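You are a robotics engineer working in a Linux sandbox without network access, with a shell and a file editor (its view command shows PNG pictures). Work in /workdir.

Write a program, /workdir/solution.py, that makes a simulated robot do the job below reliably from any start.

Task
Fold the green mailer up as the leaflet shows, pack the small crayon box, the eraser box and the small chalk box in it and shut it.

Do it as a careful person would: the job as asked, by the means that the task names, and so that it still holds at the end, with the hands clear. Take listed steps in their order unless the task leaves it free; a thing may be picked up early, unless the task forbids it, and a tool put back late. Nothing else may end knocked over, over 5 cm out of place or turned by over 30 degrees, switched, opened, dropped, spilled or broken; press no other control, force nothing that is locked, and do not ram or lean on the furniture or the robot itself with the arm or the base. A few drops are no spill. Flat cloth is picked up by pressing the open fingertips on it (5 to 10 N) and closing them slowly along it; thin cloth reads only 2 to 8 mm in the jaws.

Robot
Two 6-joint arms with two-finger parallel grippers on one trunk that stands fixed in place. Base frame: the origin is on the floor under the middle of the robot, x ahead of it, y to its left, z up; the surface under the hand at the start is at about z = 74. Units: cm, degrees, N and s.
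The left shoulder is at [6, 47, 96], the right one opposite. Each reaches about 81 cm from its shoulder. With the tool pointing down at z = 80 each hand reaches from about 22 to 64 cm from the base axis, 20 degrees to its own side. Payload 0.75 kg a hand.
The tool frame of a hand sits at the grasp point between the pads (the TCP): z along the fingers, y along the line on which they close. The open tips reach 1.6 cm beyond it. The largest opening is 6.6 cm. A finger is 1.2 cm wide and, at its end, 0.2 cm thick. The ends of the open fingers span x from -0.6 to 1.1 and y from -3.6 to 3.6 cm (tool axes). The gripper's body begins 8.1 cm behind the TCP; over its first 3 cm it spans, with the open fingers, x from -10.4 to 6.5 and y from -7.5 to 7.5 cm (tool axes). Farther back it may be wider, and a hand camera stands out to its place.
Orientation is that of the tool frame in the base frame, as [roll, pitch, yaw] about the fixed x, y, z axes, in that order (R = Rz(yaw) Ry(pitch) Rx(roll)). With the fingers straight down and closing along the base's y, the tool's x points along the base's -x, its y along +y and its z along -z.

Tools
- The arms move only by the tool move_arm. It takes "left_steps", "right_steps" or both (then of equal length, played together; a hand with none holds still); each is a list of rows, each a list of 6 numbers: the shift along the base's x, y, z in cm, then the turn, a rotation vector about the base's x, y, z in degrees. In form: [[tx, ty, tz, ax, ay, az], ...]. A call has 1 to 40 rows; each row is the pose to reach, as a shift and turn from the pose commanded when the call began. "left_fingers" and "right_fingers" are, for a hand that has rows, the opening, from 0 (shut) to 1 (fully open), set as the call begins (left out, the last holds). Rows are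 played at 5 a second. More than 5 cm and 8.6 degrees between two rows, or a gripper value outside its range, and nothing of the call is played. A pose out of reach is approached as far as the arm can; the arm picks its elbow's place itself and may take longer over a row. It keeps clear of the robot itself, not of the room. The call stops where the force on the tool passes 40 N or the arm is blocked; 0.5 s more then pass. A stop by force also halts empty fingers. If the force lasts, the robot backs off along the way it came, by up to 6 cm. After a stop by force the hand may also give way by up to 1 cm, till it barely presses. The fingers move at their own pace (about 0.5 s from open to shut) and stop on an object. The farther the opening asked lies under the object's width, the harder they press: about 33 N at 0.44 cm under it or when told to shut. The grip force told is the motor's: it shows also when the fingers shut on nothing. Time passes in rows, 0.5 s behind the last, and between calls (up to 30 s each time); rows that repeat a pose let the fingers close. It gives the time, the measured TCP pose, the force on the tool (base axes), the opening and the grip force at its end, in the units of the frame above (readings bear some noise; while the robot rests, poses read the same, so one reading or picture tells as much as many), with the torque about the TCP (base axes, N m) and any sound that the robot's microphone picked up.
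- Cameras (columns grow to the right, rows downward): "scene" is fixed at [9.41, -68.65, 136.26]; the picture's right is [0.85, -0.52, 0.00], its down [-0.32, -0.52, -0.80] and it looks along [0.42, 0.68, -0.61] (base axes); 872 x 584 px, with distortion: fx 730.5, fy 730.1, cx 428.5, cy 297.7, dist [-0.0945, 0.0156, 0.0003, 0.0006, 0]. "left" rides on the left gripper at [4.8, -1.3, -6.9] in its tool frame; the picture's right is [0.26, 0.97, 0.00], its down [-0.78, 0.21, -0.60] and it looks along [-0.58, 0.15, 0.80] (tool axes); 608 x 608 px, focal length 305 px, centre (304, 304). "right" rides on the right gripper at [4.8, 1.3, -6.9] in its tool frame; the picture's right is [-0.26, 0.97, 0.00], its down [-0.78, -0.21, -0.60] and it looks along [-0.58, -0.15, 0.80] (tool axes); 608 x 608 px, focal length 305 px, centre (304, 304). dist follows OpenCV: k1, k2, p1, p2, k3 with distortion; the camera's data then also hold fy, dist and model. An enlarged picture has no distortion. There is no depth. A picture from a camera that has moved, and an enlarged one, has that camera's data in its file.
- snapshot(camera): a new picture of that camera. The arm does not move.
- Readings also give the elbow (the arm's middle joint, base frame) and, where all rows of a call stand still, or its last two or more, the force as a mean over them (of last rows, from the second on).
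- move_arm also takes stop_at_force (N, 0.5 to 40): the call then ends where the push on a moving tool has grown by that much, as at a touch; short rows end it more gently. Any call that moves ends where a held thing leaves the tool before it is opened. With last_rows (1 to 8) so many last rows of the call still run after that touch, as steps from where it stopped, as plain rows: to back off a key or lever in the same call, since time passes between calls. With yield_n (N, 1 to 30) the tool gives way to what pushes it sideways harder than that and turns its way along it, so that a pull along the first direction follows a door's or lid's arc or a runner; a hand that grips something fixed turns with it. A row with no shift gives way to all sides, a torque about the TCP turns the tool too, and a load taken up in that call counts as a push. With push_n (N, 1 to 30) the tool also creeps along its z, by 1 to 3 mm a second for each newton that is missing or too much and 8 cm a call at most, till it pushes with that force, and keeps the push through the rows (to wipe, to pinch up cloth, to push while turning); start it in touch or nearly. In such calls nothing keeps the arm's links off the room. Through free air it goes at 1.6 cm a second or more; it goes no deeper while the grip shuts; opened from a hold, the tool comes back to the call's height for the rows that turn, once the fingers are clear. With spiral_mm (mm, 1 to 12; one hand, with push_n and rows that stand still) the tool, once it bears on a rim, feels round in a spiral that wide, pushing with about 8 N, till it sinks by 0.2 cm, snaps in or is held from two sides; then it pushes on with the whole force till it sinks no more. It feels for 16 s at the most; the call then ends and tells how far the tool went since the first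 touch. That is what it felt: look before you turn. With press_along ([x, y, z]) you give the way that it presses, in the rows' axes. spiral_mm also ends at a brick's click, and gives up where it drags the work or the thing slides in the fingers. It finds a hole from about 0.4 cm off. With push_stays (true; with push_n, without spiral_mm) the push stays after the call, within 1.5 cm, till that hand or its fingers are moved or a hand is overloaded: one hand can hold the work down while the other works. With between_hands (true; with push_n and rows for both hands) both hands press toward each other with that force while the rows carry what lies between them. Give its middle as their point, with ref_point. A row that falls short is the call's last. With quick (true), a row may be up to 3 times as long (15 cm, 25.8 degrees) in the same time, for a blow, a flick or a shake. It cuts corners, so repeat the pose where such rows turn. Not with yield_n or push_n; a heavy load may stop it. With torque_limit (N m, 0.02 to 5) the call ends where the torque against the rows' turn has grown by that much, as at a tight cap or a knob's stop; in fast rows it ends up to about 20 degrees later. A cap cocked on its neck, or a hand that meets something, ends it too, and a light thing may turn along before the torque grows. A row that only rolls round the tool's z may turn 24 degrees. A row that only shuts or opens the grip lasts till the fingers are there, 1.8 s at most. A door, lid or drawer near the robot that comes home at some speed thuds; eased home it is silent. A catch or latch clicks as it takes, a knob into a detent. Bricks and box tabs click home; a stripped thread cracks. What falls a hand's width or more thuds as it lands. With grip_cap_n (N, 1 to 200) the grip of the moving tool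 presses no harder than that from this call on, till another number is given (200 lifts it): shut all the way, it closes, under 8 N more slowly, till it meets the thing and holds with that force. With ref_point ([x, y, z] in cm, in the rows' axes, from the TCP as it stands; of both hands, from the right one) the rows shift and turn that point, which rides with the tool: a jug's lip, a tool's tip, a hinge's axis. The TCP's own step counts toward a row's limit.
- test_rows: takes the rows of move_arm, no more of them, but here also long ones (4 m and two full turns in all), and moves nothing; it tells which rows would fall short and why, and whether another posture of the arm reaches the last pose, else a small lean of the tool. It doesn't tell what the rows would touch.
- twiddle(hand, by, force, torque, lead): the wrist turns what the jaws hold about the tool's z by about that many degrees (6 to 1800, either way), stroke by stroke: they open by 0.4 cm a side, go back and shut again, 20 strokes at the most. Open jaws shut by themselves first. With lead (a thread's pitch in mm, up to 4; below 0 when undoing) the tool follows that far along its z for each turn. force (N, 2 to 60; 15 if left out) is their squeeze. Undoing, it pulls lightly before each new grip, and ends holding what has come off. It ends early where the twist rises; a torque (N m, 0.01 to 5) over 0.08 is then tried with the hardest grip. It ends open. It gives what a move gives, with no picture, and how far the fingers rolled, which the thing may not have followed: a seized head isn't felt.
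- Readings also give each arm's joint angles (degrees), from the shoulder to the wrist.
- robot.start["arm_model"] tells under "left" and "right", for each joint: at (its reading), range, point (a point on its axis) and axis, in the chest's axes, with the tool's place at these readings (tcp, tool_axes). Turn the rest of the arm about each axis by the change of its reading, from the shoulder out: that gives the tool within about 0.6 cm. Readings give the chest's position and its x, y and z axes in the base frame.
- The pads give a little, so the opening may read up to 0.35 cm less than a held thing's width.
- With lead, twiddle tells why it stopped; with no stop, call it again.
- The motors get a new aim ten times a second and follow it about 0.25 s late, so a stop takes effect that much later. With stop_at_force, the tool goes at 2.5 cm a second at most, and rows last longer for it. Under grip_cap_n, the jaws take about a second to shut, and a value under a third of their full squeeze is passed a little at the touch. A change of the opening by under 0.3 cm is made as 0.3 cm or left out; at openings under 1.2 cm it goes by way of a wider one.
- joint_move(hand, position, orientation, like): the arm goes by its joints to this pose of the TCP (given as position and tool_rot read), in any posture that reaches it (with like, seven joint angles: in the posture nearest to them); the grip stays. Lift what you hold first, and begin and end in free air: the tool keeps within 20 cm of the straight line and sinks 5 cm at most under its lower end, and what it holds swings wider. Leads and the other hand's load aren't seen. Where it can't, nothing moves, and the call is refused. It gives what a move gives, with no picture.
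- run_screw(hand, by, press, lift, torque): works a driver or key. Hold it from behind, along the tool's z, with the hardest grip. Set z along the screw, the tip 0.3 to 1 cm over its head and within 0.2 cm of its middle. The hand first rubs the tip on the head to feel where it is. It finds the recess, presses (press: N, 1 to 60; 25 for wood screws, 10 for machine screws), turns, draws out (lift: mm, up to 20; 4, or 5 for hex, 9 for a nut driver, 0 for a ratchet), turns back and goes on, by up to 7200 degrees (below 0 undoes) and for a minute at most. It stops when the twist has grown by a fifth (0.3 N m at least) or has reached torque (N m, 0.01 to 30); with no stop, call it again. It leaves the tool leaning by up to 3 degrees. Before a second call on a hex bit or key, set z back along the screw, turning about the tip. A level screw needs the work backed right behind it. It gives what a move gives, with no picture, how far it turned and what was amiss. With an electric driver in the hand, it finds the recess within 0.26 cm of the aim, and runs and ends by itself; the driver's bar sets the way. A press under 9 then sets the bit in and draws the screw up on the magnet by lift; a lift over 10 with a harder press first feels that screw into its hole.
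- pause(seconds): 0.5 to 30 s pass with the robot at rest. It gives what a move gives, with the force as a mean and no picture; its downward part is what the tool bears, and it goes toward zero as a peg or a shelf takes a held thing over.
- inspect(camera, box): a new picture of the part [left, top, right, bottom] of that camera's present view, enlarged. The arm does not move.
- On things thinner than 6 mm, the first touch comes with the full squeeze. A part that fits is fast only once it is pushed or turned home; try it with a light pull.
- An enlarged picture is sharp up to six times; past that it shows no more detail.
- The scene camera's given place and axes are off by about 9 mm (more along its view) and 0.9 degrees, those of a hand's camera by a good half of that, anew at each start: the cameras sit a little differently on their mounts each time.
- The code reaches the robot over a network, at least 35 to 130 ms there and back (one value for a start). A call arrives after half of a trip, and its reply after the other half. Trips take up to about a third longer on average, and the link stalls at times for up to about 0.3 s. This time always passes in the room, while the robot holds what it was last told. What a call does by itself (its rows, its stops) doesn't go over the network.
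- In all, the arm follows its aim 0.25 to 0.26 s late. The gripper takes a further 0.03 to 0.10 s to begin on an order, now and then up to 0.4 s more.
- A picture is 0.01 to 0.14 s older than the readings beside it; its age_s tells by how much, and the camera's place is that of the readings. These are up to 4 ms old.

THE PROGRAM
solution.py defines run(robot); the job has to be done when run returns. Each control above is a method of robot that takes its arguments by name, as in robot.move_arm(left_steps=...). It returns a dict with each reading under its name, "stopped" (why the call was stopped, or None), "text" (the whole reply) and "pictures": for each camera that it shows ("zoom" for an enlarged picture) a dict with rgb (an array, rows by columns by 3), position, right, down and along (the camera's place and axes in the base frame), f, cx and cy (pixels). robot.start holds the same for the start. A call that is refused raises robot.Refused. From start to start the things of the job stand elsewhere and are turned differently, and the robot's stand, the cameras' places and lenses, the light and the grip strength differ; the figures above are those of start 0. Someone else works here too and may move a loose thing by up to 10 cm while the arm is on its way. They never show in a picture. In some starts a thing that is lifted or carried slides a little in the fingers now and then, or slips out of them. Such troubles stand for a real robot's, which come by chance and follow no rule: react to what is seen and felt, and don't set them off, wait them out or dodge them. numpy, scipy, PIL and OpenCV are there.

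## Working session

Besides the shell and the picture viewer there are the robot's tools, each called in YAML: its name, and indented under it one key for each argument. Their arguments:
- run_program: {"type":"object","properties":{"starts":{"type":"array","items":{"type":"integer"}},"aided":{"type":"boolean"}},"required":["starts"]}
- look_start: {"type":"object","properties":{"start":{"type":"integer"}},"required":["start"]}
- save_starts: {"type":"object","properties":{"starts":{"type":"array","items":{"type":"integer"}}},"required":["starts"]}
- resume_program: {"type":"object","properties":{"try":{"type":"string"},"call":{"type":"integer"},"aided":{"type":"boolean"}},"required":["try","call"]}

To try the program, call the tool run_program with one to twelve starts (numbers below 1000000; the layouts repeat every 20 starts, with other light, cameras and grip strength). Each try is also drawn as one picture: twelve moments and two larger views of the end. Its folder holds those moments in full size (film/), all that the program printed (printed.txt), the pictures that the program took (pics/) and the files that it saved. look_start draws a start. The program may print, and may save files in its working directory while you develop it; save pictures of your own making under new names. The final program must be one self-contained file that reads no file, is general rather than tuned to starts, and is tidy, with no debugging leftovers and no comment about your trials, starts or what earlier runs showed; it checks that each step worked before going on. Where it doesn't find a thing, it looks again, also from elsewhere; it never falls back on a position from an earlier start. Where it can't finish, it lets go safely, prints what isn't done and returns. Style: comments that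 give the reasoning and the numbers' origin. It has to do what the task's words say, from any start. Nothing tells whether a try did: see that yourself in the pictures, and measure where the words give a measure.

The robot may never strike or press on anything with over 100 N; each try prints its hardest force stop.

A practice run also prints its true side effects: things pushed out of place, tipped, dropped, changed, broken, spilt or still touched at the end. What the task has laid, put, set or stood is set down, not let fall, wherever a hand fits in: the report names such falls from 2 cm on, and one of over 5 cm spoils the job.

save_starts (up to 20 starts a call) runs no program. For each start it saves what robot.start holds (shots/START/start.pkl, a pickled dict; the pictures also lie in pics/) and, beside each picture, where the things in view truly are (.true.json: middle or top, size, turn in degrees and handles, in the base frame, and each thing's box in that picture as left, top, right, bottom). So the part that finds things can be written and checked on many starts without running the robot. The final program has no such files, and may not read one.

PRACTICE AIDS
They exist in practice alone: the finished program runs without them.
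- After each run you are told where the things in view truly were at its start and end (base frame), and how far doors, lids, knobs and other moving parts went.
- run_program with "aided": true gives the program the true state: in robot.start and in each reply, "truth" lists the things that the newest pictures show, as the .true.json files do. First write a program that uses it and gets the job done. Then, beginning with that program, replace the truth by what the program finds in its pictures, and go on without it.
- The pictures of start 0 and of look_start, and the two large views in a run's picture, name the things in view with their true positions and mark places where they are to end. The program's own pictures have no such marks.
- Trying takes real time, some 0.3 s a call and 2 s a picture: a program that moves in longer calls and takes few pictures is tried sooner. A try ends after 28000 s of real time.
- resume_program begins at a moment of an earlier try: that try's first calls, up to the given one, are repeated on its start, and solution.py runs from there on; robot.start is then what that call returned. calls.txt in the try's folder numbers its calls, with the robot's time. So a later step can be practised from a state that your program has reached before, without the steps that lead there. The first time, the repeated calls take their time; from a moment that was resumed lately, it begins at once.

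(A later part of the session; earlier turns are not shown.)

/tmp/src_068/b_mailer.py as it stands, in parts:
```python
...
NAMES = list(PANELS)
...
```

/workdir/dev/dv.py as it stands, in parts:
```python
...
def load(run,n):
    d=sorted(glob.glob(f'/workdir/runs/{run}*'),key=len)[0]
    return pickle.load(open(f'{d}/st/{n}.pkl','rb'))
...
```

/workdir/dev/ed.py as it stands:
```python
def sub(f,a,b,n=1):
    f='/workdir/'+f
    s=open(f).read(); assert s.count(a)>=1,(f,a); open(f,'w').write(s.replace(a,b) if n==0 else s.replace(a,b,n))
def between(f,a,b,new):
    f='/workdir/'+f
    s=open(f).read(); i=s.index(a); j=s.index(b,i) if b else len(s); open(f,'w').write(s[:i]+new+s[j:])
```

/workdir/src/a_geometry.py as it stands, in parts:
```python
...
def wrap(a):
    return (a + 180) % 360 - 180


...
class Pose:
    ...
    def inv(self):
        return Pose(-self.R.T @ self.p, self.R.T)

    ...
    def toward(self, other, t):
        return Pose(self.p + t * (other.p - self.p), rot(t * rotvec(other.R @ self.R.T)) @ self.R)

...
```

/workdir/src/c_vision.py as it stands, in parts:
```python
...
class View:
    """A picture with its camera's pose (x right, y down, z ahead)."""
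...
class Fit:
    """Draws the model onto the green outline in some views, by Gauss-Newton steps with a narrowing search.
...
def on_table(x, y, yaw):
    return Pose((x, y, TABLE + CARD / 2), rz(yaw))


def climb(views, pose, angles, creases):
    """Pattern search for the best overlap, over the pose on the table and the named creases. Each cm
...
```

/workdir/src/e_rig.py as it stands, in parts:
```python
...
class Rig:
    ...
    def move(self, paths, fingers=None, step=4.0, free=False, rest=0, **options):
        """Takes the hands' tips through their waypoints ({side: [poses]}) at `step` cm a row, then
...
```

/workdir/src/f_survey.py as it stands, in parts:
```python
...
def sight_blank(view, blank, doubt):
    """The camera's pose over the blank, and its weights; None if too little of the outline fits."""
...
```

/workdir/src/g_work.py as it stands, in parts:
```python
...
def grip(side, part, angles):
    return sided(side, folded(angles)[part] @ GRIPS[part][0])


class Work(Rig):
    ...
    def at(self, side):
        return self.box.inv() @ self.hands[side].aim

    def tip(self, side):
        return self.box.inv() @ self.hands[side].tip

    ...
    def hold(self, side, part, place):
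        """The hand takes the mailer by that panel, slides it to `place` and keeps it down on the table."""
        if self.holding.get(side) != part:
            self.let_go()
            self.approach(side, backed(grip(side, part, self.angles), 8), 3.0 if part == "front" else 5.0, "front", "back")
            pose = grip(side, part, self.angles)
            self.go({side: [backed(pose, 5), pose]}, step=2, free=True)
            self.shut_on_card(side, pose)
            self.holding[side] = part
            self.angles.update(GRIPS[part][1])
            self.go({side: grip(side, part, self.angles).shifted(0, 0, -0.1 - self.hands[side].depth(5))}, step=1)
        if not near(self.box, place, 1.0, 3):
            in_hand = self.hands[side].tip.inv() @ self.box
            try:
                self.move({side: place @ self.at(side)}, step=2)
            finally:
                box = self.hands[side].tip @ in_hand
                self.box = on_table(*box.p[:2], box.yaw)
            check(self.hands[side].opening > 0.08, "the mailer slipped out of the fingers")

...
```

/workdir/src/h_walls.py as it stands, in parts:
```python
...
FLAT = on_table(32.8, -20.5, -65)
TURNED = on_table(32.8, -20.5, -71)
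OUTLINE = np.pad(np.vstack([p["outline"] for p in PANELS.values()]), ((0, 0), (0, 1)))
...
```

```bash
cd /workdir && cat dev/py && sed -n 1,200p src/c_vision.py | grep -n "^def \|^class \|    def " && cat > /tmp/t.py <<'E'
from ex import *
import json
def pic(n,c='scene',run='087_start71'):
    d=json.load(open(f'/workdir/runs/{run}/pics/{n:03d}_{c}.json')); d['rgb']=cv2.imread(f'/workdir/runs/{run}/pics/{n:03d}_{c}.png')[:,:,::-1].copy()
    return d
s=View(pic(46)); blank=on_table(37.8,-23.2,-115)
print(sight_blank(s,blank,(1.0,1.01)) is not None)
cam=s.pose
for n,b,a in ((138,FLAT,{}),(192,TURNED,dict(front=87)),(223,TURNED,dict(front=87,back=57)),(239,TURNED,dict(front=87,back=82)),(247,on_table(33,-20.3,-95),dict(front=87,back=82))):
    v=View(pic(n)); v.pose=cam
    ang={**dict.fromkeys(NAMES[1:],0.),**a}
    p,an=climb([v],b,ang,('front','back'))
    f=Fit([v],p,an,(1.6,1.6,.01,.01,.01,4),(0.01,0.01),{k:4 for k in an})
    o=f.pose(OUTLINE)
    print(n,f.pose.p.round(1),round(f.pose.yaw,1),f.support,round(f.agreement,2),'flap corners',f.pose(np.array([(-21.35,4.54,0),(-21.35,-4.54,0)]))[:,:2].round(1).tolist())
    if n==239:
        g=grip('right','front',dict(front=84)); A=f.pose@g; B=on_table(33,-20.3,-95)@g
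        for t in np.linspace(0,1,9):
            m=A.toward(B,t)@g.inv(); print('   ',round(m.yaw),m(np.array([(-21.35,4.54,0),(-21.35,-4.54,0)]))[:,:2].round(1).tolist())
E
dev/py /tmp/t.py
```

```text
#!/bin/bash
cd /tmp; PYTHONPATH=$PYTHONPATH:/workdir/dev python3 "$@"
10:class View:
13:    def __init__(self, picture):
36:    def depth(self, points):
39:    def project(self, points):
47:    def shows(self, points, rim=4):
53:def sample(image, uv, outside=0.0):
57:def sharpest_rise(image, uv, normal, offset):
65:def contour(view, poses):
86:def overlap(views, pose, angles):
104:def seek_outline(view, uv, normal, reach):
121:class Fit:
126:    def __init__(self, views, pose, angles, doubt, camera_doubt, crease_doubt=None, reaches=(24, 16, 10, 6, 4, 3)):
148:    def measure(self, reach):
172:    def apply(self, dx):
173:        def moved(pose, d):
183:def on_table(x, y, yaw):
187:def climb(views, pose, angles, creases):
192:    def state(x):
195:    def score(x):
True
138 [ 33.3 -20.4  74.1] -66.1 191 0.98 flap corners [[28.8, 0.9], [20.5, -2.7]]
192 [ 34.3 -19.7  74.1] -65.3 236 0.99 flap corners [[29.5, 1.6], [21.3, -2.2]]
223 [ 33.7 -18.1  74.1] -64.8 262 0.98 flap corners [[28.7, 3.1], [20.5, -0.7]]
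239 [ 33.6 -18.4  74.1] -63.4 182 0.98 flap corners [[28.2, 2.8], [20.0, -1.3]]
    -63 [[28.2, 2.8], [20.0, -1.3]]
    -67 [[29.6, 2.9], [21.2, -0.6]]
    -71 [[31.1, 3.0], [22.5, 0.0]]
    -75 [[32.5, 2.9], [23.7, 0.6]]
    -79 [[34.0, 2.7], [25.0, 1.0]]
    -83 [[35.4, 2.3], [26.4, 1.2]]
    -87 [[36.8, 1.9], [27.7, 1.4]]
    -91 [[38.1, 1.3], [29.0, 1.4]]
    -95 [[39.4, 0.6], [30.3, 1.4]]
247 [ 33.4 -20.2  74.1] -94.8 245 0.98 flap corners [[39.7, 0.7], [30.6, 1.4]]
```

```bash
cd /workdir && cat > /tmp/e.py <<'E'
from ed import *
sub('src/g_work.py','''            in_hand = self.hands[side].tip.inv() @ self.box
            try:
                self.move({side: place @ self.at(side)}, step=2)
''','''            in_hand, stops = self.hands[side].tip.inv() @ self.box, [place]
            if side == "right" and self.angles["outerL"] < 35 and abs(wrap(place.yaw - self.box.yaw)) > 4:
                # The flat left flap may end within 1 cm of the tray and would hook it in a turn: that is made farther off.
                stops[:0] = [on_table(p.p[0], place.p[1] - 2.5, p.yaw) for p in (self.box, place)]
            try:
                self.move({side: [stop @ self.at(side) for stop in stops]}, step=2)
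''')
E
dev/py /tmp/e.py && cat src/l_close.py
```

```text
from k_pack import *

# ----------------------------------------------------------------------------------------------
# Wings, tuck and lid
# ----------------------------------------------------------------------------------------------

# Here the left arm reaches round its wing, and at CLOSING the right one.
LEFT_WING, CLOSING = on_table(34, -10, -102), on_table(33, -11, -76)

# (wing's angle, hand's turn) on the way of a wing, and of the last push, which goes further if need be.
WING_PATH = ((-25, 20), (0, 18), (35, 8), (65, -2), (95, -12), (125, -24))


def lid_part(name, lid, **angles):
    return folded({"back": 90, "lid": lid, **angles})[name]


def wing_push(side, angle, yaw):
    point = lid_part("wingR", 0, wingR=angle)((8.26 + 3.9, 16.66, -0.35))
    return sided(side, Pose(point, rz(yaw) @ ry(42) @ CAM_RIGHT))


def fold_wing(work, side):
    """The other hand keeps the lid upright by its tuck, and shut fingers push the wing round. Under 87 degrees
    it would land on the side wall and over 100 on the boxes. It keeps 0.6 of its fold, and the stretched left
    arm falls 17 degrees short; the pictures give the angle to about 3 degrees, mostly too small."""
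    wing, push = "wing" + END[side], 165 if side == "left" else 148
    for _ in range(4):
        work.hold(OTHER[side], "tuck", LEFT_WING if side == "left" else CLOSING)
        work.approach(side, sided(side, WATCH), FULL_OPENING, wing)
        angle = work.angles[wing]
        if angle > 87 or push >= 175 and angle > 84:
            return
        if angle > 70:
            push = min(175, push + 93 - angle)
        path = [wing_push(side, *k) for k in WING_PATH if k[0] > angle - 50] + [wing_push(side, push, 26 - 0.39 * push)]
        work.go({side: work.route(side, backed(path[0], 5)) + path[:1]}, {side: 0}, free=True)
        for pose in path[1:]:
            work.go({side: pose.shifted(work.lag(side, 1.2))}, step=1.5)
        work.go({side: path[-1].shifted(work.lag(side, 1.2))}, rest=SETTING_ROWS)
        clear = wing_push(side, 70, -5)
        work.go({side: [path[-2], path[-3], clear, backed(clear, 8)]}, step=1.5, free=True)
        work.angles[wing] = 93
    raise Trouble(f"the {side} wing does not stay in")


def backstop(y):
    return sided("left", Pose((2.5, y, 3.2), rz(42) @ ry(57) @ CAM_FRONT))


def set_backstop(work):
    """The left fingers stand behind the back wall, or bending the tuck and the lid would push the mailer away."""
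    if not near(work.at("left"), backstop(5.75), 0.7, 5):
        work.go({"left": work.route("left", backstop(8).shifted(-8, 0, 0)) + [backstop(7)]}, {"left": 0}, free=True)
        work.go({"left": backstop(5.75)}, step=1)


def clear_backstop(work):
    work.go({"left": [backstop(7.5), backstop(8.5).shifted(-8, 0, 1), Pose((-21, 4, 12), backstop(0).R)]}, step=2, free=True)


def fold_tuck(work):
    """The hand rolls the tuck to 108 degrees, as far as the wings let it; it springs back to 57."""
    for _ in range(3):
        if work.angles["tuck"] > 40:
            return
        work.hold("right", "tuck", CLOSING)
        work.approach("left", sided("left", WATCH), FULL_OPENING)
        set_backstop(work)
        rolled = [grip("right", "tuck", dict(back=90, tuck=a)) for a in (20, 45, 70, 90, 108)]
        work.go({"right": [pose.shifted(0, 0, -0.3) for pose in rolled]}, step=2, rest=SETTING_ROWS)
        work.go({"right": rolled[3:1:-1]}, step=2)
        work.open_and_leave("right", 2.0, 9)
        work.angles["tuck"] = 57
        work.look("tuck", hands=("right",))
    check(work.angles["tuck"] > 40, "the tuck does not stay bent")


CAGE = 4.3

# (lid's angle, tuck's angle, hand's pitch): the tuck is bent far enough to pass inside of the front wall.
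CAGE_PATH = ((5, 105, -12), (18, 110, -6), (33, 111, 4), (41, 111, 10), (48, 111, 16), (55, 111, 22), (62, 110, 28))


def cage(lid, tuck, pitch):
    """One fingertip lies on the tuck and the other, CAGE from it, on the lid: so the hand sets both angles."""
    top, flap = lid_part("lid", lid), lid_part("tuck", lid, tuck=tuck)
    corner, across = top((-1, 20.93, 0)), rx(pitch) @ (0, CAGE, 0)
    on_top, on_flap = corner - top.R[:, 2] * CARD / 2, corner - flap.R[:, 2] * CARD / 2
    down_flap, _ = np.linalg.solve(np.c_[flap.R[1:, 1], top.R[1:, 1]], (on_top - on_flap - across)[1:])
    return Pose(on_flap + min(down_flap, 4.1) * flap.R[:, 1] + across / 2, rx(pitch) @ CAM_RIGHT)


def lid_press(lid, pitch, opening):
    """The same hand, placed by the fingertip that lies on the lid."""
    return finger_at(lid_part("lid", lid)((-1, 17.16, -CARD / 2)), rx(pitch) @ CAM_RIGHT, opening, (0, 1, 0))


def come_from_above(work, goal, opening):
    start = work.at("right")
    start = start.shifted(0, 0, max(0, 23 - start.p[2]))
    work.go({"right": [start] + work.swing("right", start, goal.shifted(0, 0, 4)) + [goal]}, {"right": opening}, free=True)


def swing_lid_down(work):
    """Returns whether the finger felt the lid go all the way down."""
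    lid, tuck = work.angles["lid"], work.angles["tuck"]
    set_backstop(work)
    if lid < 65:
        path = [cage(lid, t, max(-12, lid + t / 2 - 88)) for t in (tuck - 15, tuck + 10, max(tuck + 15, 90))]
        path += [cage(*k) for k in CAGE_PATH if k[0] > lid + 3]
        come_from_above(work, path[0], CAGE)
        work.go({"right": path[1:3]}, step=1)
        for k in range(3, len(path)):
            work.go({"right": path[k]}, step=1)
            # The creases hold the hand back by up to 1.2 cm; a wing that has landed on a side wall by more.
            if np.linalg.norm(work.lag("right", 3)) > 1.8:
                work.go({"right": path[k - 1::-1] + [path[0].shifted(0, 0, 6)]}, step=2, free=True)
                clear_backstop(work)
                return False
        work.go({"right": lid_press(72, 24, CAGE)}, step=1)
    else:
        come_from_above(work, lid_press(55, 9, 4.8), 4.8)
    # From 72 degrees on the front wall keeps the tuck in, and the finger that did so can leave.
    path = [lid_press(*k, 4.8) for k in ((80, 9), (88, -5), (91, -15))]
    work.go({"right": path}, {"right": 4.8}, step=1)
    # The tuck's edge meets the bottom 3 degrees beyond level, so the lid can't be pressed in too far: the finger
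    # presses on till it no longer follows, at about 15 N. A tuck or wing that stands on a box keeps it 0.8 cm higher.
    for deeper in (0.7, 0.3, 0.3, 0.3, 0.3):
        before = work.tip("right").p[2]
        work.go({"right": work.at("right").shifted(0, 0, -deeper)}, step=0.5, rest=5)
        if before - work.tip("right").p[2] < 0.4 * deeper:
            break
    home = work.tip("right").p[2] < path[-1].p[2] + 0.3
    log("press", work.tip("right").p[2] - path[-1].p[2])
    work.go({"right": [work.at("right").shifted(0, 0, z) for z in (1.5, 9)]}, step=1.5, free=True)
    work.angles.update(lid=90, tuck=91)
    clear_backstop(work)
    return home


def shut_lid(work):
    """The lid has to be felt to go home, and be seen to stay there: from 85 degrees on the walls hide its outline."""
    for _ in range(3):
        home = swing_lid_down(work)
        work.watch(*SIDE)
        work.call("pause", seconds=5)
        work.look("lid", or_else=[dict(lid=40, tuck=70), dict(lid=5, tuck=57)])
        if home and work.angles["lid"] > 83.5:
            return
        if work.angles["lid"] < 25:
            work.angles["tuck"] = 60
            for side in SIDE:
                fold_wing(work, side)
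            fold_tuck(work)
    raise Trouble("the lid does not stay shut")
```

```bash
cd /workdir && python3 dev/build.py && cp solution.py old/solution_088.py && rm -rf old/src_088 && cp -r src old/src_088
```

```text
unused ['run']
undefined []
twice set()
1982 lines; long: []
```

run_program:
  starts: [81,82,83,84,85,86,87,88,89,90,91,98]

```text
start 81: the program ran to its end; ended at 1006 s after 504 calls; force stops 0; side effects: none; picture: runs/088_start81/film.png
truly, at the start (base frame, cm): green mailer middle [39.0, -4.9, 74.1], turned -77.0 degrees; small crayon box middle [35.2, 31.2, 75.2], turned 69.0 degrees; green mailer inside top [39.4, -4.8, 74.3], turned -77.0 degrees; eraser box middle [43.1, 27.6, 75.2], turned 69.0 degrees; small chalk box middle [50.4, 24.3, 75.2], turned 69.0 degrees; green mailer front wall middle [31.1, -6.7, 74.1], turned to 0.0 degrees (shut 90.0, open 0.0); green mailer right front ear middle [33.7, -17.6, 74.1], turned to -0.0 degrees (shut 90.0, open 0.0); green mailer right outer wall middle [41.6, -16.9, 74.1], turned to -0.0 degrees (shut 90.0, open 0.0); green mailer left front ear middle [28.8, 4.3, 74.1], turned to -0.0 degrees (shut 90.0, open 0.0); green mailer back wall middle [46.8, -3.2, 74.1], turned to -0.0 degrees (shut 90.0, open 0.0); supply tray middle [43.1, 27.6, 74.5], turned 66.0 degrees; green mailer left outer wall middle [36.3, 7.0, 74.1], turned to -0.0 degrees (shut 90.0, open 0.0); green mailer right wall top middle [42.3, -20.0, 74.1], turned to -0.0 degrees (shut 90.0, open 0.0); green mailer right back ear middle [49.1, -14.2, 74.1], turned to 0.0 degrees (shut 90.0, open 0.0); green mailer left wall top middle [35.6, 10.2, 74.1], turned to -0.0 degrees (shut 90.0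, open 0.0); green mailer right inner wall middle [43.0, -23.1, 74.1], turned to -0.0 degrees (shut 90.0, open 0.0)
truly, at the end (base frame, cm): green mailer right wall top middle [36.1, -19.4, 79.9], turned to 93.1 degrees (shut 90.0, open 0.0); green mailer left wall top middle [30.6, -2.2, 79.9], turned to 93.9 degrees (shut 90.0, open 0.0); green mailer right outer wall middle [36.2, -19.7, 77.1], turned to 89.5 degrees (shut 90.0, open 0.0); green mailer left outer wall middle [30.5, -1.9, 77.1], turned to 89.5 degrees (shut 90.0, open 0.0); green mailer right lid wing middle [35.9, -18.6, 77.6], turned to 90.0 degrees (shut 90.0, open 0.0); green mailer right inner wall middle [35.9, -19.0, 77.1], turned to 86.2 degrees (shut 90.0, open 0.0); green mailer left lid wing middle [30.9, -3.0, 77.6], turned to 90.6 degrees (shut 90.0, open 0.0); green mailer left inner wall middle [30.7, -2.6, 77.1], turned to 85.4 degrees (shut 90.0, open 0.0); green mailer lid middle [33.4, -10.8, 79.7], turned to 91.5 degrees (shut 90.0, open 0.0); day cup middle [51.0, -47.4, 75.5], turned -90.0 degrees; green mailer front wall middle [28.4, -12.4, 77.0], turned to 89.3 degrees (shut 90.0, open 0.0); green mailer back wall middle [38.2, -9.3, 77.1], turned to 91.2 degrees (shut 90.0, open 0.0); day cup middle [58.0, -45.3, 75.5], turned -90.0 degrees; supply tray middle [43.1, 27.6, 74.5], turned 66.0 degrees; day cup middle [51.0, -54.7, 75.5], turned -90.0 degrees; day cup middle [58.0, -52.5, 75.5], turned -90.0 degrees
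truly, parts that move: green mailer front wall turns from 90 (shut) to 0 (open) degrees: 0 at the start, 0 to 141.4 on the way, 89.3 at the end; green mailer right front ear turns from 90 (shut) to 0 (open) degrees: -0 at the start, -10.3 to 154 on the way, 89.4 at the end; green mailer right outer wall turns from 90 (shut) to 0 (open) degrees: -0 at the start, -0 to 90.4 on the way, 89.5 at the end; green mailer left front ear turns from 90 (shut) to 0 (open) degrees: -0 at the start, -10.3 to 154.3 on the way, 89.4 at the end; green mailer back wall turns from 90 (shut) to 0 (open) degrees: -0 at the start, -0.1 to 138.4 on the way, 91.2 at the end; green mailer left outer wall turns from 90 (shut) to 0 (open) degrees: -0 at the start, -0 to 90.5 on the way, 89.5 at the end; green mailer right wall top turns from 90 (shut) to 0 (open) degrees: -0 at the start, -0 to 94.1 on the way, 93.1 at the end; green mailer right back ear turns from 90 (shut) to 0 (open) degrees: 0 at the start, -20.5 to 134.3 on the way, 89.4 at the end
The mailer is folded, packed and shut.

start 82: the program ran to its end; ended at 1024 s after 502 calls; force stops 0; side effects: none; picture: runs/088_start82/film.png
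truly, at the start (base frame, cm): green mailer middle [34.3, -12.4, 74.1], turned -92.0 degrees; small crayon box middle [48.3, 23.2, 75.2], turned -99.0 degrees; green mailer inside top [34.7, -12.4, 74.3], turned -92.0 degrees; eraser box middle [39.9, 25.0, 75.2], turned -99.0 degrees; small chalk box middle [32.1, 26.8, 75.2], turned -99.0 degrees; green mailer left outer wall middle [34.7, -0.1, 74.1], turned to -0.0 degrees (shut 90.0, open 0.0); green mailer front wall middle [26.3, -12.2, 74.1], turned to 0.0 degrees (shut 90.0, open 0.0); green mailer left front ear middle [26.8, -0.9, 74.1], turned to -0.0 degrees (shut 90.0, open 0.0); green mailer back wall middle [42.4, -12.6, 74.1], turned to -0.0 degrees (shut 90.0, open 0.0); green mailer left back ear middle [42.6, -1.4, 74.1], turned to 0.0 degrees (shut 90.0, open 0.0); green mailer left wall top middle [34.8, 3.1, 74.1], turned to -0.0 degrees (shut 90.0, open 0.0); supply tray middle [39.9, 25.0, 74.5], turned -102.0 degrees; green mailer left inner wall middle [34.9, 6.2, 74.1], turned to -0.0 degrees (shut 90.0, open 0.0); green mailer left lid wing middle [50.6, -2.5, 74.1], turned to 0.0 degrees (shut 90.0, open 0.0); green mailer lid middle [50.3, -12.8, 74.1], turned to -0.0 degrees (shut 90.0, open 0.0); green mailer right outer wall middle [34.0, -24.6, 74.1], turned to -0.0 degrees (shut 90.0, open 0.0)
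truly, at the end (base frame, cm): green mailer right wall top middle [35.9, -19.1, 79.9], turned to 93.7 degrees (shut 90.0, open 0.0); green mailer left wall top middle [30.6, -1.9, 79.9], turned to 93.7 degrees (shut 90.0, open 0.0); green mailer right outer wall middle [36.0, -19.5, 77.1], turned to 89.5 degrees (shut 90.0, open 0.0); green mailer right inner wall middle [35.8, -18.8, 77.1], turned to 85.6 degrees (shut 90.0, open 0.0); green mailer right lid wing middle [35.7, -18.1, 77.6], turned to 95.9 degrees (shut 90.0, open 0.0); green mailer left outer wall middle [30.5, -1.6, 77.1], turned to 89.5 degrees (shut 90.0, open 0.0); green mailer left inner wall middle [30.7, -2.2, 77.1], turned to 85.6 degrees (shut 90.0, open 0.0); green mailer left lid wing middle [31.0, -2.8, 77.6], turned to 93.8 degrees (shut 90.0, open 0.0); green mailer lid middle [33.3, -10.5, 79.7], turned to 91.5 degrees (shut 90.0, open 0.0); supply tray middle [39.9, 25.0, 74.5], turned -102.0 degrees; green mailer back wall middle [38.1, -9.0, 77.1], turned to 91.2 degrees (shut 90.0, open 0.0); green mailer tuck flap middle [28.6, -11.9, 76.9], turned to 88.0 degrees (shut 90.0, open 0.0); green mailer front wall middle [28.3, -12.0, 77.0], turned to 89.3 degrees (shut 90.0, open 0.0); day cup middle [46.0, -52.4, 75.5], turned -90.0 degrees; day cup middle [53.0, -50.3, 75.5], turned -90.0 degrees; timer battery middle [61.0, -51.7, 76.9], turned -90.0 degrees
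truly, parts that move: green mailer left outer wall turns from 90 (shut) to 0 (open) degrees: -0 at the start, -0.1 to 90.5 on the way, 89.5 at the end; green mailer front wall turns from 90 (shut) to 0 (open) degrees: 0 at the start, 0 to 143.8 on the way, 89.3 at the end; green mailer left front ear turns from 90 (shut) to 0 (open) degrees: -0 at the start, -15.9 to 152.2 on the way, 89.4 at the end; green mailer back wall turns from 90 (shut) to 0 (open) degrees: -0 at the start, -0 to 139.2 on the way, 91.2 at the end; green mailer left back ear turns from 90 (shut) to 0 (open) degrees: 0 at the start, -1.1 to 133.2 on the way, 89.4 at the end; green mailer left wall top turns from 90 (shut) to 0 (open) degrees: -0 at the start, -0 to 99.5 on the way, 93.7 at the end; green mailer left inner wall turns from 90 (shut) to 0 (open) degrees: -0 at the start, -0 to 110.9 on the way, 85.6 at the end; green mailer left lid wing turns from 90 (shut) to 0 (open) degrees: 0 at the start, -0.4 to 157.7 on the way, 93.8 at the end
The mailer is folded, packed and shut.

start 83: the program ran to its end; ended at 1042 s after 548 calls; force stops 0; side effects: none; picture: runs/088_start83/film.png
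truly, at the start (base frame, cm): green mailer middle [36.9, -20.0, 74.1], turned -102.0 degrees; small crayon box middle [51.8, 23.3, 75.2], turned -27.0 degrees; green mailer inside top [37.3, -20.1, 74.3], turned -102.0 degrees; eraser box middle [47.4, 15.9, 75.2], turned -27.0 degrees; small chalk box middle [43.4, 8.9, 75.2], turned -27.0 degrees; green mailer left front ear middle [31.4, -7.5, 74.1], turned to -0.0 degrees (shut 90.0, open 0.0); green mailer front wall middle [29.1, -18.4, 74.1], turned to 0.0 degrees (shut 90.0, open 0.0); green mailer left outer wall middle [39.4, -8.0, 74.1], turned to -0.0 degrees (shut 90.0, open 0.0); green mailer left wall top middle [40.0, -4.9, 74.1], turned to -0.0 degrees (shut 90.0, open 0.0); green mailer left inner wall middle [40.7, -1.8, 74.1], turned to -0.0 degrees (shut 90.0, open 0.0); green mailer left back ear middle [46.9, -10.6, 74.1], turned to 0.0 degrees (shut 90.0, open 0.0); green mailer back wall middle [44.9, -21.7, 74.1], turned to -0.0 degrees (shut 90.0, open 0.0); green mailer right front ear middle [27.0, -29.5, 74.1], turned to -0.0 degrees (shut 90.0, open 0.0); green mailer right outer wall middle [34.5, -32.0, 74.1], turned to -0.0 degrees (shut 90.0, open 0.0); green mailer right back ear middle [42.5, -32.6, 74.1], turned to 0.0 degrees (shut 90.0, open 0.0); green mailer right wall top middle [33.9, -35.2, 74.1], turned to -0.0 degrees (shut 90.0, open 0.0)
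truly, at the end (base frame, cm): green mailer right wall top middle [35.9, -18.7, 79.9], turned to 93.8 degrees (shut 90.0, open 0.0); green mailer left wall top middle [30.3, -1.6, 79.9], turned to 93.7 degrees (shut 90.0, open 0.0); green mailer right outer wall middle [36.0, -19.1, 77.1], turned to 89.5 degrees (shut 90.0, open 0.0); green mailer left outer wall middle [30.2, -1.2, 77.1], turned to 89.5 degrees (shut 90.0, open 0.0); green mailer right inner wall middle [35.7, -18.4, 77.1], turned to 85.5 degrees (shut 90.0, open 0.0); green mailer left inner wall middle [30.4, -1.9, 77.1], turned to 85.6 degrees (shut 90.0, open 0.0); green mailer left lid wing middle [30.7, -2.4, 77.6], turned to 91.3 degrees (shut 90.0, open 0.0); green mailer right lid wing middle [35.7, -17.7, 77.6], turned to 95.5 degrees (shut 90.0, open 0.0); green mailer lid middle [33.1, -10.1, 79.7], turned to 91.5 degrees (shut 90.0, open 0.0); green mailer back wall middle [37.9, -8.6, 77.1], turned to 91.1 degrees (shut 90.0, open 0.0); green mailer front wall middle [28.2, -11.7, 77.0], turned to 89.3 degrees (shut 90.0, open 0.0); supply tray middle [47.4, 15.9, 74.5], turned -30.0 degrees; day cup middle [51.0, -62.4, 75.5], turned -90.0 degrees; mailer leaflet middle [76.8, -23.3, 87.3], turned -95.0 degrees; day cup middle [58.0, -60.3, 75.5], turned -90.0 degrees; timer battery middle [66.0, -61.7, 76.9], turned -90.0 degrees
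truly, parts that move: green mailer left front ear turns from 90 (shut) to 0 (open) degrees: -0 at the start, -14.5 to 149.8 on the way, 89.4 at the end; green mailer front wall turns from 90 (shut) to 0 (open) degrees: 0 at the start, 0 to 143.4 on the way, 89.3 at the end; green mailer left outer wall turns from 90 (shut) to 0 (open) degrees: -0 at the start, -0 to 90.5 on the way, 89.5 at the end; green mailer left wall top turns from 90 (shut) to 0 (open) degrees: -0 at the start, -0 to 99.5 on the way, 93.7 at the end; green mailer left inner wall turns from 90 (shut) to 0 (open) degrees: -0 at the start, -0 to 111.3 on the way, 85.6 at the end; green mailer left back ear turns from 90 (shut) to 0 (open) degrees: 0 at the start, -1.2 to 134.2 on the way, 89.4 at the end; green mailer back wall turns from 90 (shut) to 0 (open) degrees: -0 at the start, -0.2 to 138.8 on the way, 91.1 at the end; green mailer right front ear turns from 90 (shut) to 0 (open) degrees: -0 at the start, -14.5 to 151.9 on the way, 89.4 at the end
The mailer is folded, packed and shut.

start 84: the program ran to its end; ended at 1062 s after 554 calls; force stops 0; side effects: none; picture: runs/088_start84/film.png
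truly, at the start (base frame, cm): green mailer middle [37.4, -19.4, 74.1], turned -102.0 degrees; small crayon box middle [39.1, 27.0, 75.2], turned 3.0 degrees; green mailer inside top [37.8, -19.4, 74.3], turned -102.0 degrees; eraser box middle [39.1, 18.4, 75.2], turned 3.0 degrees; small chalk box middle [39.1, 10.4, 75.2], turned 3.0 degrees; green mailer front wall middle [29.6, -17.7, 74.1], turned to 0.0 degrees (shut 90.0, open 0.0); green mailer back wall middle [45.3, -21.0, 74.1], turned to -0.0 degrees (shut 90.0, open 0.0); green mailer left outer wall middle [40.0, -7.4, 74.1], turned to -0.0 degrees (shut 90.0, open 0.0); green mailer left front ear middle [32.0, -6.7, 74.1], turned to -0.0 degrees (shut 90.0, open 0.0); green mailer right outer wall middle [34.9, -31.3, 74.1], turned to -0.0 degrees (shut 90.0, open 0.0); green mailer left back ear middle [47.5, -10.0, 74.1], turned to 0.0 degrees (shut 90.0, open 0.0); green mailer right front ear middle [27.4, -28.7, 74.1], turned to -0.0 degrees (shut 90.0, open 0.0); green mailer left wall top middle [40.6, -4.2, 74.1], turned to -0.0 degrees (shut 90.0, open 0.0); green mailer right back ear middle [42.9, -32.0, 74.1], turned to 0.0 degrees (shut 90.0, open 0.0); green mailer lid middle [53.1, -22.6, 74.1], turned to -0.0 degrees (shut 90.0, open 0.0); green mailer right wall top middle [34.3, -34.5, 74.1], turned to -0.0 degrees (shut 90.0, open 0.0)
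truly, at the end (base frame, cm): green mailer right wall top middle [36.1, -19.4, 79.9], turned to 93.5 degrees (shut 90.0, open 0.0); green mailer left wall top middle [30.6, -2.2, 79.9], turned to 93.8 degrees (shut 90.0, open 0.0); green mailer right outer wall middle [36.2, -19.7, 77.1], turned to 89.5 degrees (shut 90.0, open 0.0); green mailer right inner wall middle [36.0, -19.0, 77.1], turned to 85.8 degrees (shut 90.0, open 0.0); green mailer left outer wall middle [30.5, -1.9, 77.1], turned to 89.5 degrees (shut 90.0, open 0.0); green mailer right lid wing middle [35.9, -18.4, 77.6], turned to 93.6 degrees (shut 90.0, open 0.0); green mailer left inner wall middle [30.7, -2.6, 77.1], turned to 85.5 degrees (shut 90.0, open 0.0); green mailer left lid wing middle [31.0, -3.0, 77.6], turned to 92.5 degrees (shut 90.0, open 0.0); supply tray middle [39.1, 18.4, 74.5], turned 0.0 degrees; green mailer lid middle [33.4, -10.8, 79.7], turned to 91.5 degrees (shut 90.0, open 0.0); green mailer back wall middle [38.2, -9.2, 77.1], turned to 91.1 degrees (shut 90.0, open 0.0); green mailer tuck flap middle [28.7, -12.3, 76.9], turned to 88.0 degrees (shut 90.0, open 0.0); green mailer front wall middle [28.4, -12.4, 77.0], turned to 89.3 degrees (shut 90.0, open 0.0); day cup middle [51.0, -57.4, 75.5], turned -90.0 degrees; day cup middle [58.0, -55.3, 75.5], turned -90.0 degrees; day cup middle [51.0, -64.7, 75.5], turned -90.0 degrees
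truly, parts that move: green mailer front wall turns from 90 (shut) to 0 (open) degrees: 0 at the start, 0 to 143 on the way, 89.3 at the end; green mailer back wall turns from 90 (shut) to 0 (open) degrees: -0 at the start, -0.1 to 138.6 on the way, 91.1 at the end; green mailer left outer wall turns from 90 (shut) to 0 (open) degrees: -0 at the start, -0.1 to 90.5 on the way, 89.5 at the end; green mailer left front ear turns from 90 (shut) to 0 (open) degrees: -0 at the start, -13.7 to 150.3 on the way, 89.4 at the end; green mailer right outer wall turns from 90 (shut) to 0 (open) degrees: -0 at the start, -0 to 90.5 on the way, 89.5 at the end; green mailer left back ear turns from 90 (shut) to 0 (open) degrees: 0 at the start, -1.2 to 135.8 on the way, 89.4 at the end; green mailer right front ear turns from 90 (shut) to 0 (open) degrees: -0 at the start, -13.7 to 152.1 on the way, 89.4 at the end; green mailer left wall top turns from 90 (shut) to 0 (open) degrees: -0 at the start, -0 to 99.4 on the way, 93.8 at the end
The mailer is folded, packed and shut.

start 85: the program ran to its end; ended at 1229 s after 603 calls; force stops 0; side effects: none; picture: runs/088_start85/film.png
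truly, at the start (base frame, cm): green mailer middle [39.0, -13.7, 74.1], turned -60.0 degrees; small crayon box middle [53.8, 33.5, 75.2], turned -33.0 degrees; green mailer inside top [39.3, -13.5, 74.3], turned -60.0 degrees; eraser box middle [48.7, 26.5, 75.2], turned -33.0 degrees; small chalk box middle [44.0, 20.1, 75.2], turned -33.0 degrees; green mailer front wall middle [32.1, -17.7, 74.1], turned to 0.0 degrees (shut 90.0, open 0.0); green mailer left outer wall middle [32.8, -3.1, 74.1], turned to -0.0 degrees (shut 90.0, open 0.0); green mailer left front ear middle [26.5, -8.0, 74.1], turned to -0.0 degrees (shut 90.0, open 0.0); green mailer left wall top middle [31.1, -0.3, 74.1], turned to -0.0 degrees (shut 90.0, open 0.0); green mailer back wall middle [45.9, -9.6, 74.1], turned to -0.0 degrees (shut 90.0, open 0.0); green mailer left back ear middle [40.1, 0.0, 74.1], turned to 0.0 degrees (shut 90.0, open 0.0); green mailer left inner wall middle [29.5, 2.4, 74.1], turned to -0.0 degrees (shut 90.0, open 0.0); supply tray middle [48.7, 26.5, 74.5], turned -36.0 degrees; green mailer right front ear middle [37.8, -27.4, 74.1], turned to -0.0 degrees (shut 90.0, open 0.0); green mailer right outer wall middle [45.2, -24.2, 74.1], turned to -0.0 degrees (shut 90.0, open 0.0); green mailer lid middle [52.7, -5.6, 74.1], turned to -0.0 degrees (shut 90.0, open 0.0)
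truly, at the end (base frame, cm): green mailer right wall top middle [37.4, -19.1, 79.9], turned to 93.2 degrees (shut 90.0, open 0.0); green mailer left wall top middle [32.0, -1.9, 79.9], turned to 93.5 degrees (shut 90.0, open 0.0); green mailer right outer wall middle [37.5, -19.4, 77.1], turned to 89.5 degrees (shut 90.0, open 0.0); green mailer left outer wall middle [31.9, -1.6, 77.1], turned to 89.5 degrees (shut 90.0, open 0.0); green mailer right inner wall middle [37.3, -18.7, 77.1], turned to 86.1 degrees (shut 90.0, open 0.0); green mailer right lid wing middle [37.3, -18.3, 77.6], turned to 90.6 degrees (shut 90.0, open 0.0); green mailer left inner wall middle [32.1, -2.3, 77.1], turned to 85.7 degrees (shut 90.0, open 0.0); green mailer left lid wing middle [32.4, -2.7, 77.6], turned to 91.6 degrees (shut 90.0, open 0.0); green mailer lid middle [34.8, -10.5, 79.7], turned to 91.5 degrees (shut 90.0, open 0.0); green mailer back wall middle [39.6, -9.0, 77.1], turned to 91.2 degrees (shut 90.0, open 0.0); green mailer tuck flap middle [30.1, -12.0, 76.9], turned to 88.0 degrees (shut 90.0, open 0.0); green mailer front wall middle [29.8, -12.1, 77.0], turned to 89.3 degrees (shut 90.0, open 0.0); day cup middle [46.0, -52.4, 75.5], turned -90.0 degrees; day cup middle [53.0, -50.3, 75.5], turned -90.0 degrees; supply tray middle [48.8, 26.5, 74.5], turned -36.0 degrees; timer battery middle [61.0, -51.7, 76.9], turned -90.0 degrees
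truly, parts that move: green mailer front wall turns from 90 (shut) to 0 (open) degrees: 0 at the start, 0 to 142 on the way, 89.3 at the end; green mailer left outer wall turns from 90 (shut) to 0 (open) degrees: -0 at the start, -0 to 90.5 on the way, 89.5 at the end; green mailer left front ear turns from 90 (shut) to 0 (open) degrees: -0 at the start, -11.6 to 151.7 on the way, 89.4 at the end; green mailer left wall top turns from 90 (shut) to 0 (open) degrees: -0 at the start, -0 to 99.5 on the way, 93.5 at the end; green mailer back wall turns from 90 (shut) to 0 (open) degrees: -0 at the start, -0.1 to 137.8 on the way, 91.2 at the end; green mailer left back ear turns from 90 (shut) to 0 (open) degrees: 0 at the start, -1.1 to 135.8 on the way, 89.5 at the end; green mailer left inner wall turns from 90 (shut) to 0 (open) degrees: -0 at the start, -0 to 109.6 on the way, 85.7 at the end; green mailer right front ear turns from 90 (shut) to 0 (open) degrees: -0 at the start, -11.6 to 146.6 on the way, 89.4 at the end
Trouble at 'pack the eraser box': stopped in row 5 (left hand): the held thing left the tool; the commanded pose is now the measured one
The mailer is folded, packed and shut.

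start 86: the program ran to its end; ended at 1033 s after 504 calls; force stops 0; side effects: none; picture: runs/088_start86/film.png
truly, at the start (base frame, cm): green mailer middle [33.3, -18.8, 74.1], turned -76.0 degrees; small crayon box middle [49.5, 14.7, 75.2], turned -75.0 degrees; green mailer inside top [33.7, -18.7, 74.3], turned -76.0 degrees; eraser box middle [41.0, 13.0, 75.2], turned -75.0 degrees; small chalk box middle [33.2, 11.4, 75.2], turned -75.0 degrees; green mailer back wall middle [41.1, -16.8, 74.1], turned to -0.0 degrees (shut 90.0, open 0.0); green mailer lid middle [48.7, -14.9, 74.1], turned to -0.0 degrees (shut 90.0, open 0.0); green mailer left back ear middle [38.2, -5.9, 74.1], turned to 0.0 degrees (shut 90.0, open 0.0); green mailer right back ear middle [43.7, -27.7, 74.1], turned to 0.0 degrees (shut 90.0, open 0.0); green mailer left outer wall middle [30.3, -6.9, 74.1], turned to -0.0 degrees (shut 90.0, open 0.0); green mailer left lid wing middle [46.3, -4.9, 74.1], turned to 0.0 degrees (shut 90.0, open 0.0); green mailer front wall middle [25.5, -20.7, 74.1], turned to 0.0 degrees (shut 90.0, open 0.0); green mailer right outer wall middle [36.3, -30.7, 74.1], turned to -0.0 degrees (shut 90.0, open 0.0); green mailer right lid wing middle [51.3, -24.9, 74.1], turned to 0.0 degrees (shut 90.0, open 0.0); green mailer left wall top middle [29.5, -3.8, 74.1], turned to -0.0 degrees (shut 90.0, open 0.0); green mailer left front ear middle [22.9, -9.8, 74.1], turned to -0.0 degrees (shut 90.0, open 0.0)
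truly, at the end (base frame, cm): green mailer right wall top middle [36.5, -18.8, 79.9], turned to 93.5 degrees (shut 90.0, open 0.0); green mailer left wall top middle [30.9, -1.6, 79.9], turned to 93.8 degrees (shut 90.0, open 0.0); green mailer right outer wall middle [36.6, -19.1, 77.1], turned to 89.5 degrees (shut 90.0, open 0.0); green mailer left outer wall middle [30.8, -1.3, 77.1], turned to 89.5 degrees (shut 90.0, open 0.0); green mailer right inner wall middle [36.4, -18.4, 77.1], turned to 85.8 degrees (shut 90.0, open 0.0); green mailer right lid wing middle [36.3, -17.8, 77.6], turned to 92.9 degrees (shut 90.0, open 0.0); green mailer left inner wall middle [31.0, -2.0, 77.1], turned to 85.5 degrees (shut 90.0, open 0.0); green mailer left lid wing middle [31.3, -2.4, 77.6], turned to 92.4 degrees (shut 90.0, open 0.0); supply tray middle [41.0, 13.0, 74.5], turned -78.0 degrees; green mailer lid middle [33.7, -10.2, 79.7], turned to 91.5 degrees (shut 90.0, open 0.0); green mailer back wall middle [38.5, -8.6, 77.1], turned to 91.2 degrees (shut 90.0, open 0.0); green mailer front wall middle [28.8, -11.8, 77.0], turned to 89.2 degrees (shut 90.0, open 0.0); day cup middle [53.0, -60.3, 75.5], turned -90.0 degrees; day cup middle [46.0, -62.4, 75.5], turned -90.0 degrees; mailer leaflet middle [77.3, -18.0, 87.3], turned -97.0 degrees; timer battery middle [61.0, -61.7, 76.9], turned -90.0 degrees
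truly, parts that move: green mailer back wall turns from 90 (shut) to 0 (open) degrees: -0 at the start, -0.1 to 139.3 on the way, 91.2 at the end; green mailer lid turns from 90 (shut) to 0 (open) degrees: -0 at the start, -3 to 91.5 on the way, 91.5 at the end; green mailer left back ear turns from 90 (shut) to 0 (open) degrees: 0 at the start, -1.1 to 134.2 on the way, 89.5 at the end; green mailer right back ear turns from 90 (shut) to 0 (open) degrees: 0 at the start, -21.9 to 135 on the way, 89.4 at the end; green mailer left outer wall turns from 90 (shut) to 0 (open) degrees: -0 at the start, -0 to 90.5 on the way, 89.5 at the end; green mailer left lid wing turns from 90 (shut) to 0 (open) degrees: 0 at the start, 0 to 158.1 on the way, 92.4 at the end; green mailer front wall turns from 90 (shut) to 0 (open) degrees: 0 at the start, 0 to 143.2 on the way, 89.2 at the end; green mailer right outer wall turns from 90 (shut) to 0 (open) degrees: -0 at the start, -0 to 90.5 on the way, 89.5 at the end
The mailer is folded, packed and shut.

start 87: the program ran to its end; ended at 1002 s after 497 calls; force stops 0; side effects: none; picture: runs/088_start87/film.png
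truly, at the start (base frame, cm): green mailer middle [29.5, -10.8, 74.1], turned -86.0 degrees; small crayon box middle [32.7, 33.5, 75.2], turned 20.0 degrees; green mailer inside top [29.9, -10.7, 74.3], turned -86.0 degrees; eraser box middle [35.3, 25.3, 75.2], turned 20.0 degrees; small chalk box middle [37.7, 17.7, 75.2], turned 20.0 degrees; green mailer left back ear middle [36.7, 1.0, 74.1], turned to 0.0 degrees (shut 90.0, open 0.0); green mailer back wall middle [37.6, -10.3, 74.1], turned to -0.0 degrees (shut 90.0, open 0.0); green mailer left outer wall middle [28.8, 1.5, 74.1], turned to -0.0 degrees (shut 90.0, open 0.0); green mailer left wall top middle [28.6, 4.7, 74.1], turned to -0.0 degrees (shut 90.0, open 0.0); green mailer left lid wing middle [44.8, 0.5, 74.1], turned to 0.0 degrees (shut 90.0, open 0.0); green mailer lid middle [45.5, -9.8, 74.1], turned to -0.0 degrees (shut 90.0, open 0.0); green mailer left inner wall middle [28.4, 7.8, 74.1], turned to -0.0 degrees (shut 90.0, open 0.0); green mailer left front ear middle [20.9, 0.0, 74.1], turned to -0.0 degrees (shut 90.0, open 0.0); green mailer front wall middle [21.5, -11.3, 74.1], turned to 0.0 degrees (shut 90.0, open 0.0); green mailer right back ear middle [38.1, -21.5, 74.1], turned to 0.0 degrees (shut 90.0, open 0.0); green mailer tuck flap middle [53.0, -9.3, 74.1], turned to -0.0 degrees (shut 90.0, open 0.0)
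truly, at the end (base frame, cm): green mailer right wall top middle [36.7, -18.7, 79.9], turned to 93.7 degrees (shut 90.0, open 0.0); green mailer left wall top middle [31.6, -1.4, 79.9], turned to 93.9 degrees (shut 90.0, open 0.0); green mailer right outer wall middle [36.8, -19.0, 77.1], turned to 89.5 degrees (shut 90.0, open 0.0); green mailer left outer wall middle [31.5, -1.1, 77.1], turned to 89.5 degrees (shut 90.0, open 0.0); green mailer right inner wall middle [36.6, -18.3, 77.1], turned to 85.6 degrees (shut 90.0, open 0.0); green mailer right lid wing middle [36.5, -17.7, 77.6], turned to 94.6 degrees (shut 90.0, open 0.0); green mailer left inner wall middle [31.7, -1.7, 77.1], turned to 85.4 degrees (shut 90.0, open 0.0); green mailer left lid wing middle [31.9, -2.2, 77.6], turned to 92.6 degrees (shut 90.0, open 0.0); supply tray middle [35.3, 25.3, 74.5], turned 17.0 degrees; green mailer lid middle [34.2, -10.0, 79.7], turned to 91.5 degrees (shut 90.0, open 0.0); green mailer back wall middle [39.0, -8.6, 77.1], turned to 91.2 degrees (shut 90.0, open 0.0); green mailer front wall middle [29.2, -11.5, 77.0], turned to 89.3 degrees (shut 90.0, open 0.0); day cup middle [48.0, -50.3, 75.5], turned -90.0 degrees; day cup middle [41.0, -52.4, 75.5], turned -90.0 degrees; timer battery middle [56.0, -51.7, 76.9], turned -90.0 degrees; day cup middle [48.0, -57.5, 75.5], turned -90.0 degrees
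truly, parts that move: green mailer left back ear turns from 90 (shut) to 0 (open) degrees: 0 at the start, -1.1 to 134.6 on the way, 89.5 at the end; green mailer back wall turns from 90 (shut) to 0 (open) degrees: -0 at the start, -0 to 138.2 on the way, 91.2 at the end; green mailer left outer wall turns from 90 (shut) to 0 (open) degrees: -0 at the start, -0 to 90.5 on the way, 89.5 at the end; green mailer left wall top turns from 90 (shut) to 0 (open) degrees: -0 at the start, -0 to 99.5 on the way, 93.9 at the end; green mailer left lid wing turns from 90 (shut) to 0 (open) degrees: 0 at the start, 0 to 158.5 on the way, 92.6 at the end; green mailer lid turns from 90 (shut) to 0 (open) degrees: -0 at the start, -3.1 to 91.5 on the way, 91.5 at the end; green mailer left inner wall turns from 90 (shut) to 0 (open) degrees: -0 at the start, -0 to 110.5 on the way, 85.4 at the end; green mailer left front ear turns from 90 (shut) to 0 (open) degrees: -0 at the start, -13.5 to 149.1 on the way, 89.4 at the end
The mailer is folded, packed and shut.

start 88: the program ran to its end; ended at 1000 s after 488 calls; force stops 0; side effects: none; picture: runs/088_start88/film.png
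truly, at the start (base frame, cm): green mailer middle [35.6, -13.8, 74.1], turned -86.0 degrees; small crayon box middle [48.5, 30.7, 75.2], turned -59.0 degrees; green mailer inside top [36.0, -13.8, 74.3], turned -86.0 degrees; eraser box middle [40.9, 26.8, 75.2], turned -59.0 degrees; small chalk box middle [33.8, 23.1, 75.2], turned -59.0 degrees; green mailer front wall middle [27.6, -14.4, 74.1], turned to 0.0 degrees (shut 90.0, open 0.0); green mailer left outer wall middle [34.6, -1.6, 74.1], turned to -0.0 degrees (shut 90.0, open 0.0); green mailer left front ear middle [26.8, -3.2, 74.1], turned to -0.0 degrees (shut 90.0, open 0.0); green mailer back wall middle [43.6, -13.2, 74.1], turned to -0.0 degrees (shut 90.0, open 0.0); green mailer left wall top middle [34.4, 1.6, 74.1], turned to -0.0 degrees (shut 90.0, open 0.0); green mailer left back ear middle [42.6, -2.0, 74.1], turned to 0.0 degrees (shut 90.0, open 0.0); green mailer left inner wall middle [34.1, 4.8, 74.1], turned to -0.0 degrees (shut 90.0, open 0.0); green mailer right outer wall middle [36.5, -26.0, 74.1], turned to -0.0 degrees (shut 90.0, open 0.0); green mailer right front ear middle [28.5, -25.6, 74.1], turned to -0.0 degrees (shut 90.0, open 0.0); green mailer lid middle [51.5, -12.6, 74.1], turned to -0.0 degrees (shut 90.0, open 0.0); green mailer right back ear middle [44.3, -24.4, 74.1], turned to 0.0 degrees (shut 90.0, open 0.0)
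truly, at the end (base frame, cm): green mailer right wall top middle [36.5, -19.4, 79.9], turned to 93.6 degrees (shut 90.0, open 0.0); green mailer left wall top middle [30.9, -2.2, 79.9], turned to 93.9 degrees (shut 90.0, open 0.0); green mailer right outer wall middle [36.6, -19.7, 77.1], turned to 89.5 degrees (shut 90.0, open 0.0); green mailer left outer wall middle [30.8, -1.9, 77.1], turned to 89.5 degrees (shut 90.0, open 0.0); green mailer right lid wing middle [36.3, -18.6, 77.6], turned to 90.2 degrees (shut 90.0, open 0.0); green mailer right inner wall middle [36.3, -19.0, 77.1], turned to 85.6 degrees (shut 90.0, open 0.0); green mailer left inner wall middle [31.0, -2.6, 77.1], turned to 85.4 degrees (shut 90.0, open 0.0); green mailer left lid wing middle [31.3, -3.0, 77.6], turned to 91.9 degrees (shut 90.0, open 0.0); green mailer lid middle [33.7, -10.8, 79.7], turned to 91.5 degrees (shut 90.0, open 0.0); green mailer tuck flap middle [29.0, -12.3, 76.9], turned to 88.1 degrees (shut 90.0, open 0.0); green mailer front wall middle [28.7, -12.4, 77.0], turned to 89.2 degrees (shut 90.0, open 0.0); green mailer back wall middle [38.5, -9.2, 77.1], turned to 91.2 degrees (shut 90.0, open 0.0); day cup middle [46.0, -52.4, 75.5], turned -90.0 degrees; supply tray middle [40.9, 26.8, 74.5], turned -62.0 degrees; day cup middle [53.0, -50.3, 75.5], turned -90.0 degrees; timer battery middle [61.0, -51.7, 76.9], turned -90.0 degrees
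truly, parts that move: green mailer front wall turns from 90 (shut) to 0 (open) degrees: 0 at the start, 0 to 141.4 on the way, 89.2 at the end; green mailer left outer wall turns from 90 (shut) to 0 (open) degrees: -0 at the start, -0 to 90.5 on the way, 89.5 at the end; green mailer left front ear turns from 90 (shut) to 0 (open) degrees: -0 at the start, -10.3 to 151.2 on the way, 89.4 at the end; green mailer back wall turns from 90 (shut) to 0 (open) degrees: -0 at the start, -0 to 137.5 on the way, 91.2 at the end; green mailer left wall top turns from 90 (shut) to 0 (open) degrees: -0 at the start, -0 to 99.5 on the way, 93.9 at the end; green mailer left back ear turns from 90 (shut) to 0 (open) degrees: 0 at the start, 0 to 134.7 on the way, 89.5 at the end; green mailer left inner wall turns from 90 (shut) to 0 (open) degrees: -0 at the start, -0 to 109.5 on the way, 85.4 at the end; green mailer right outer wall turns from 90 (shut) to 0 (open) degrees: -0 at the start, -0 to 90.5 on the way, 89.5 at the end
The mailer is folded, packed and shut.

start 89: the program ran to its end; ended at 1061 s after 557 calls; force stops 0; side effects: none; picture: runs/088_start89/film.png
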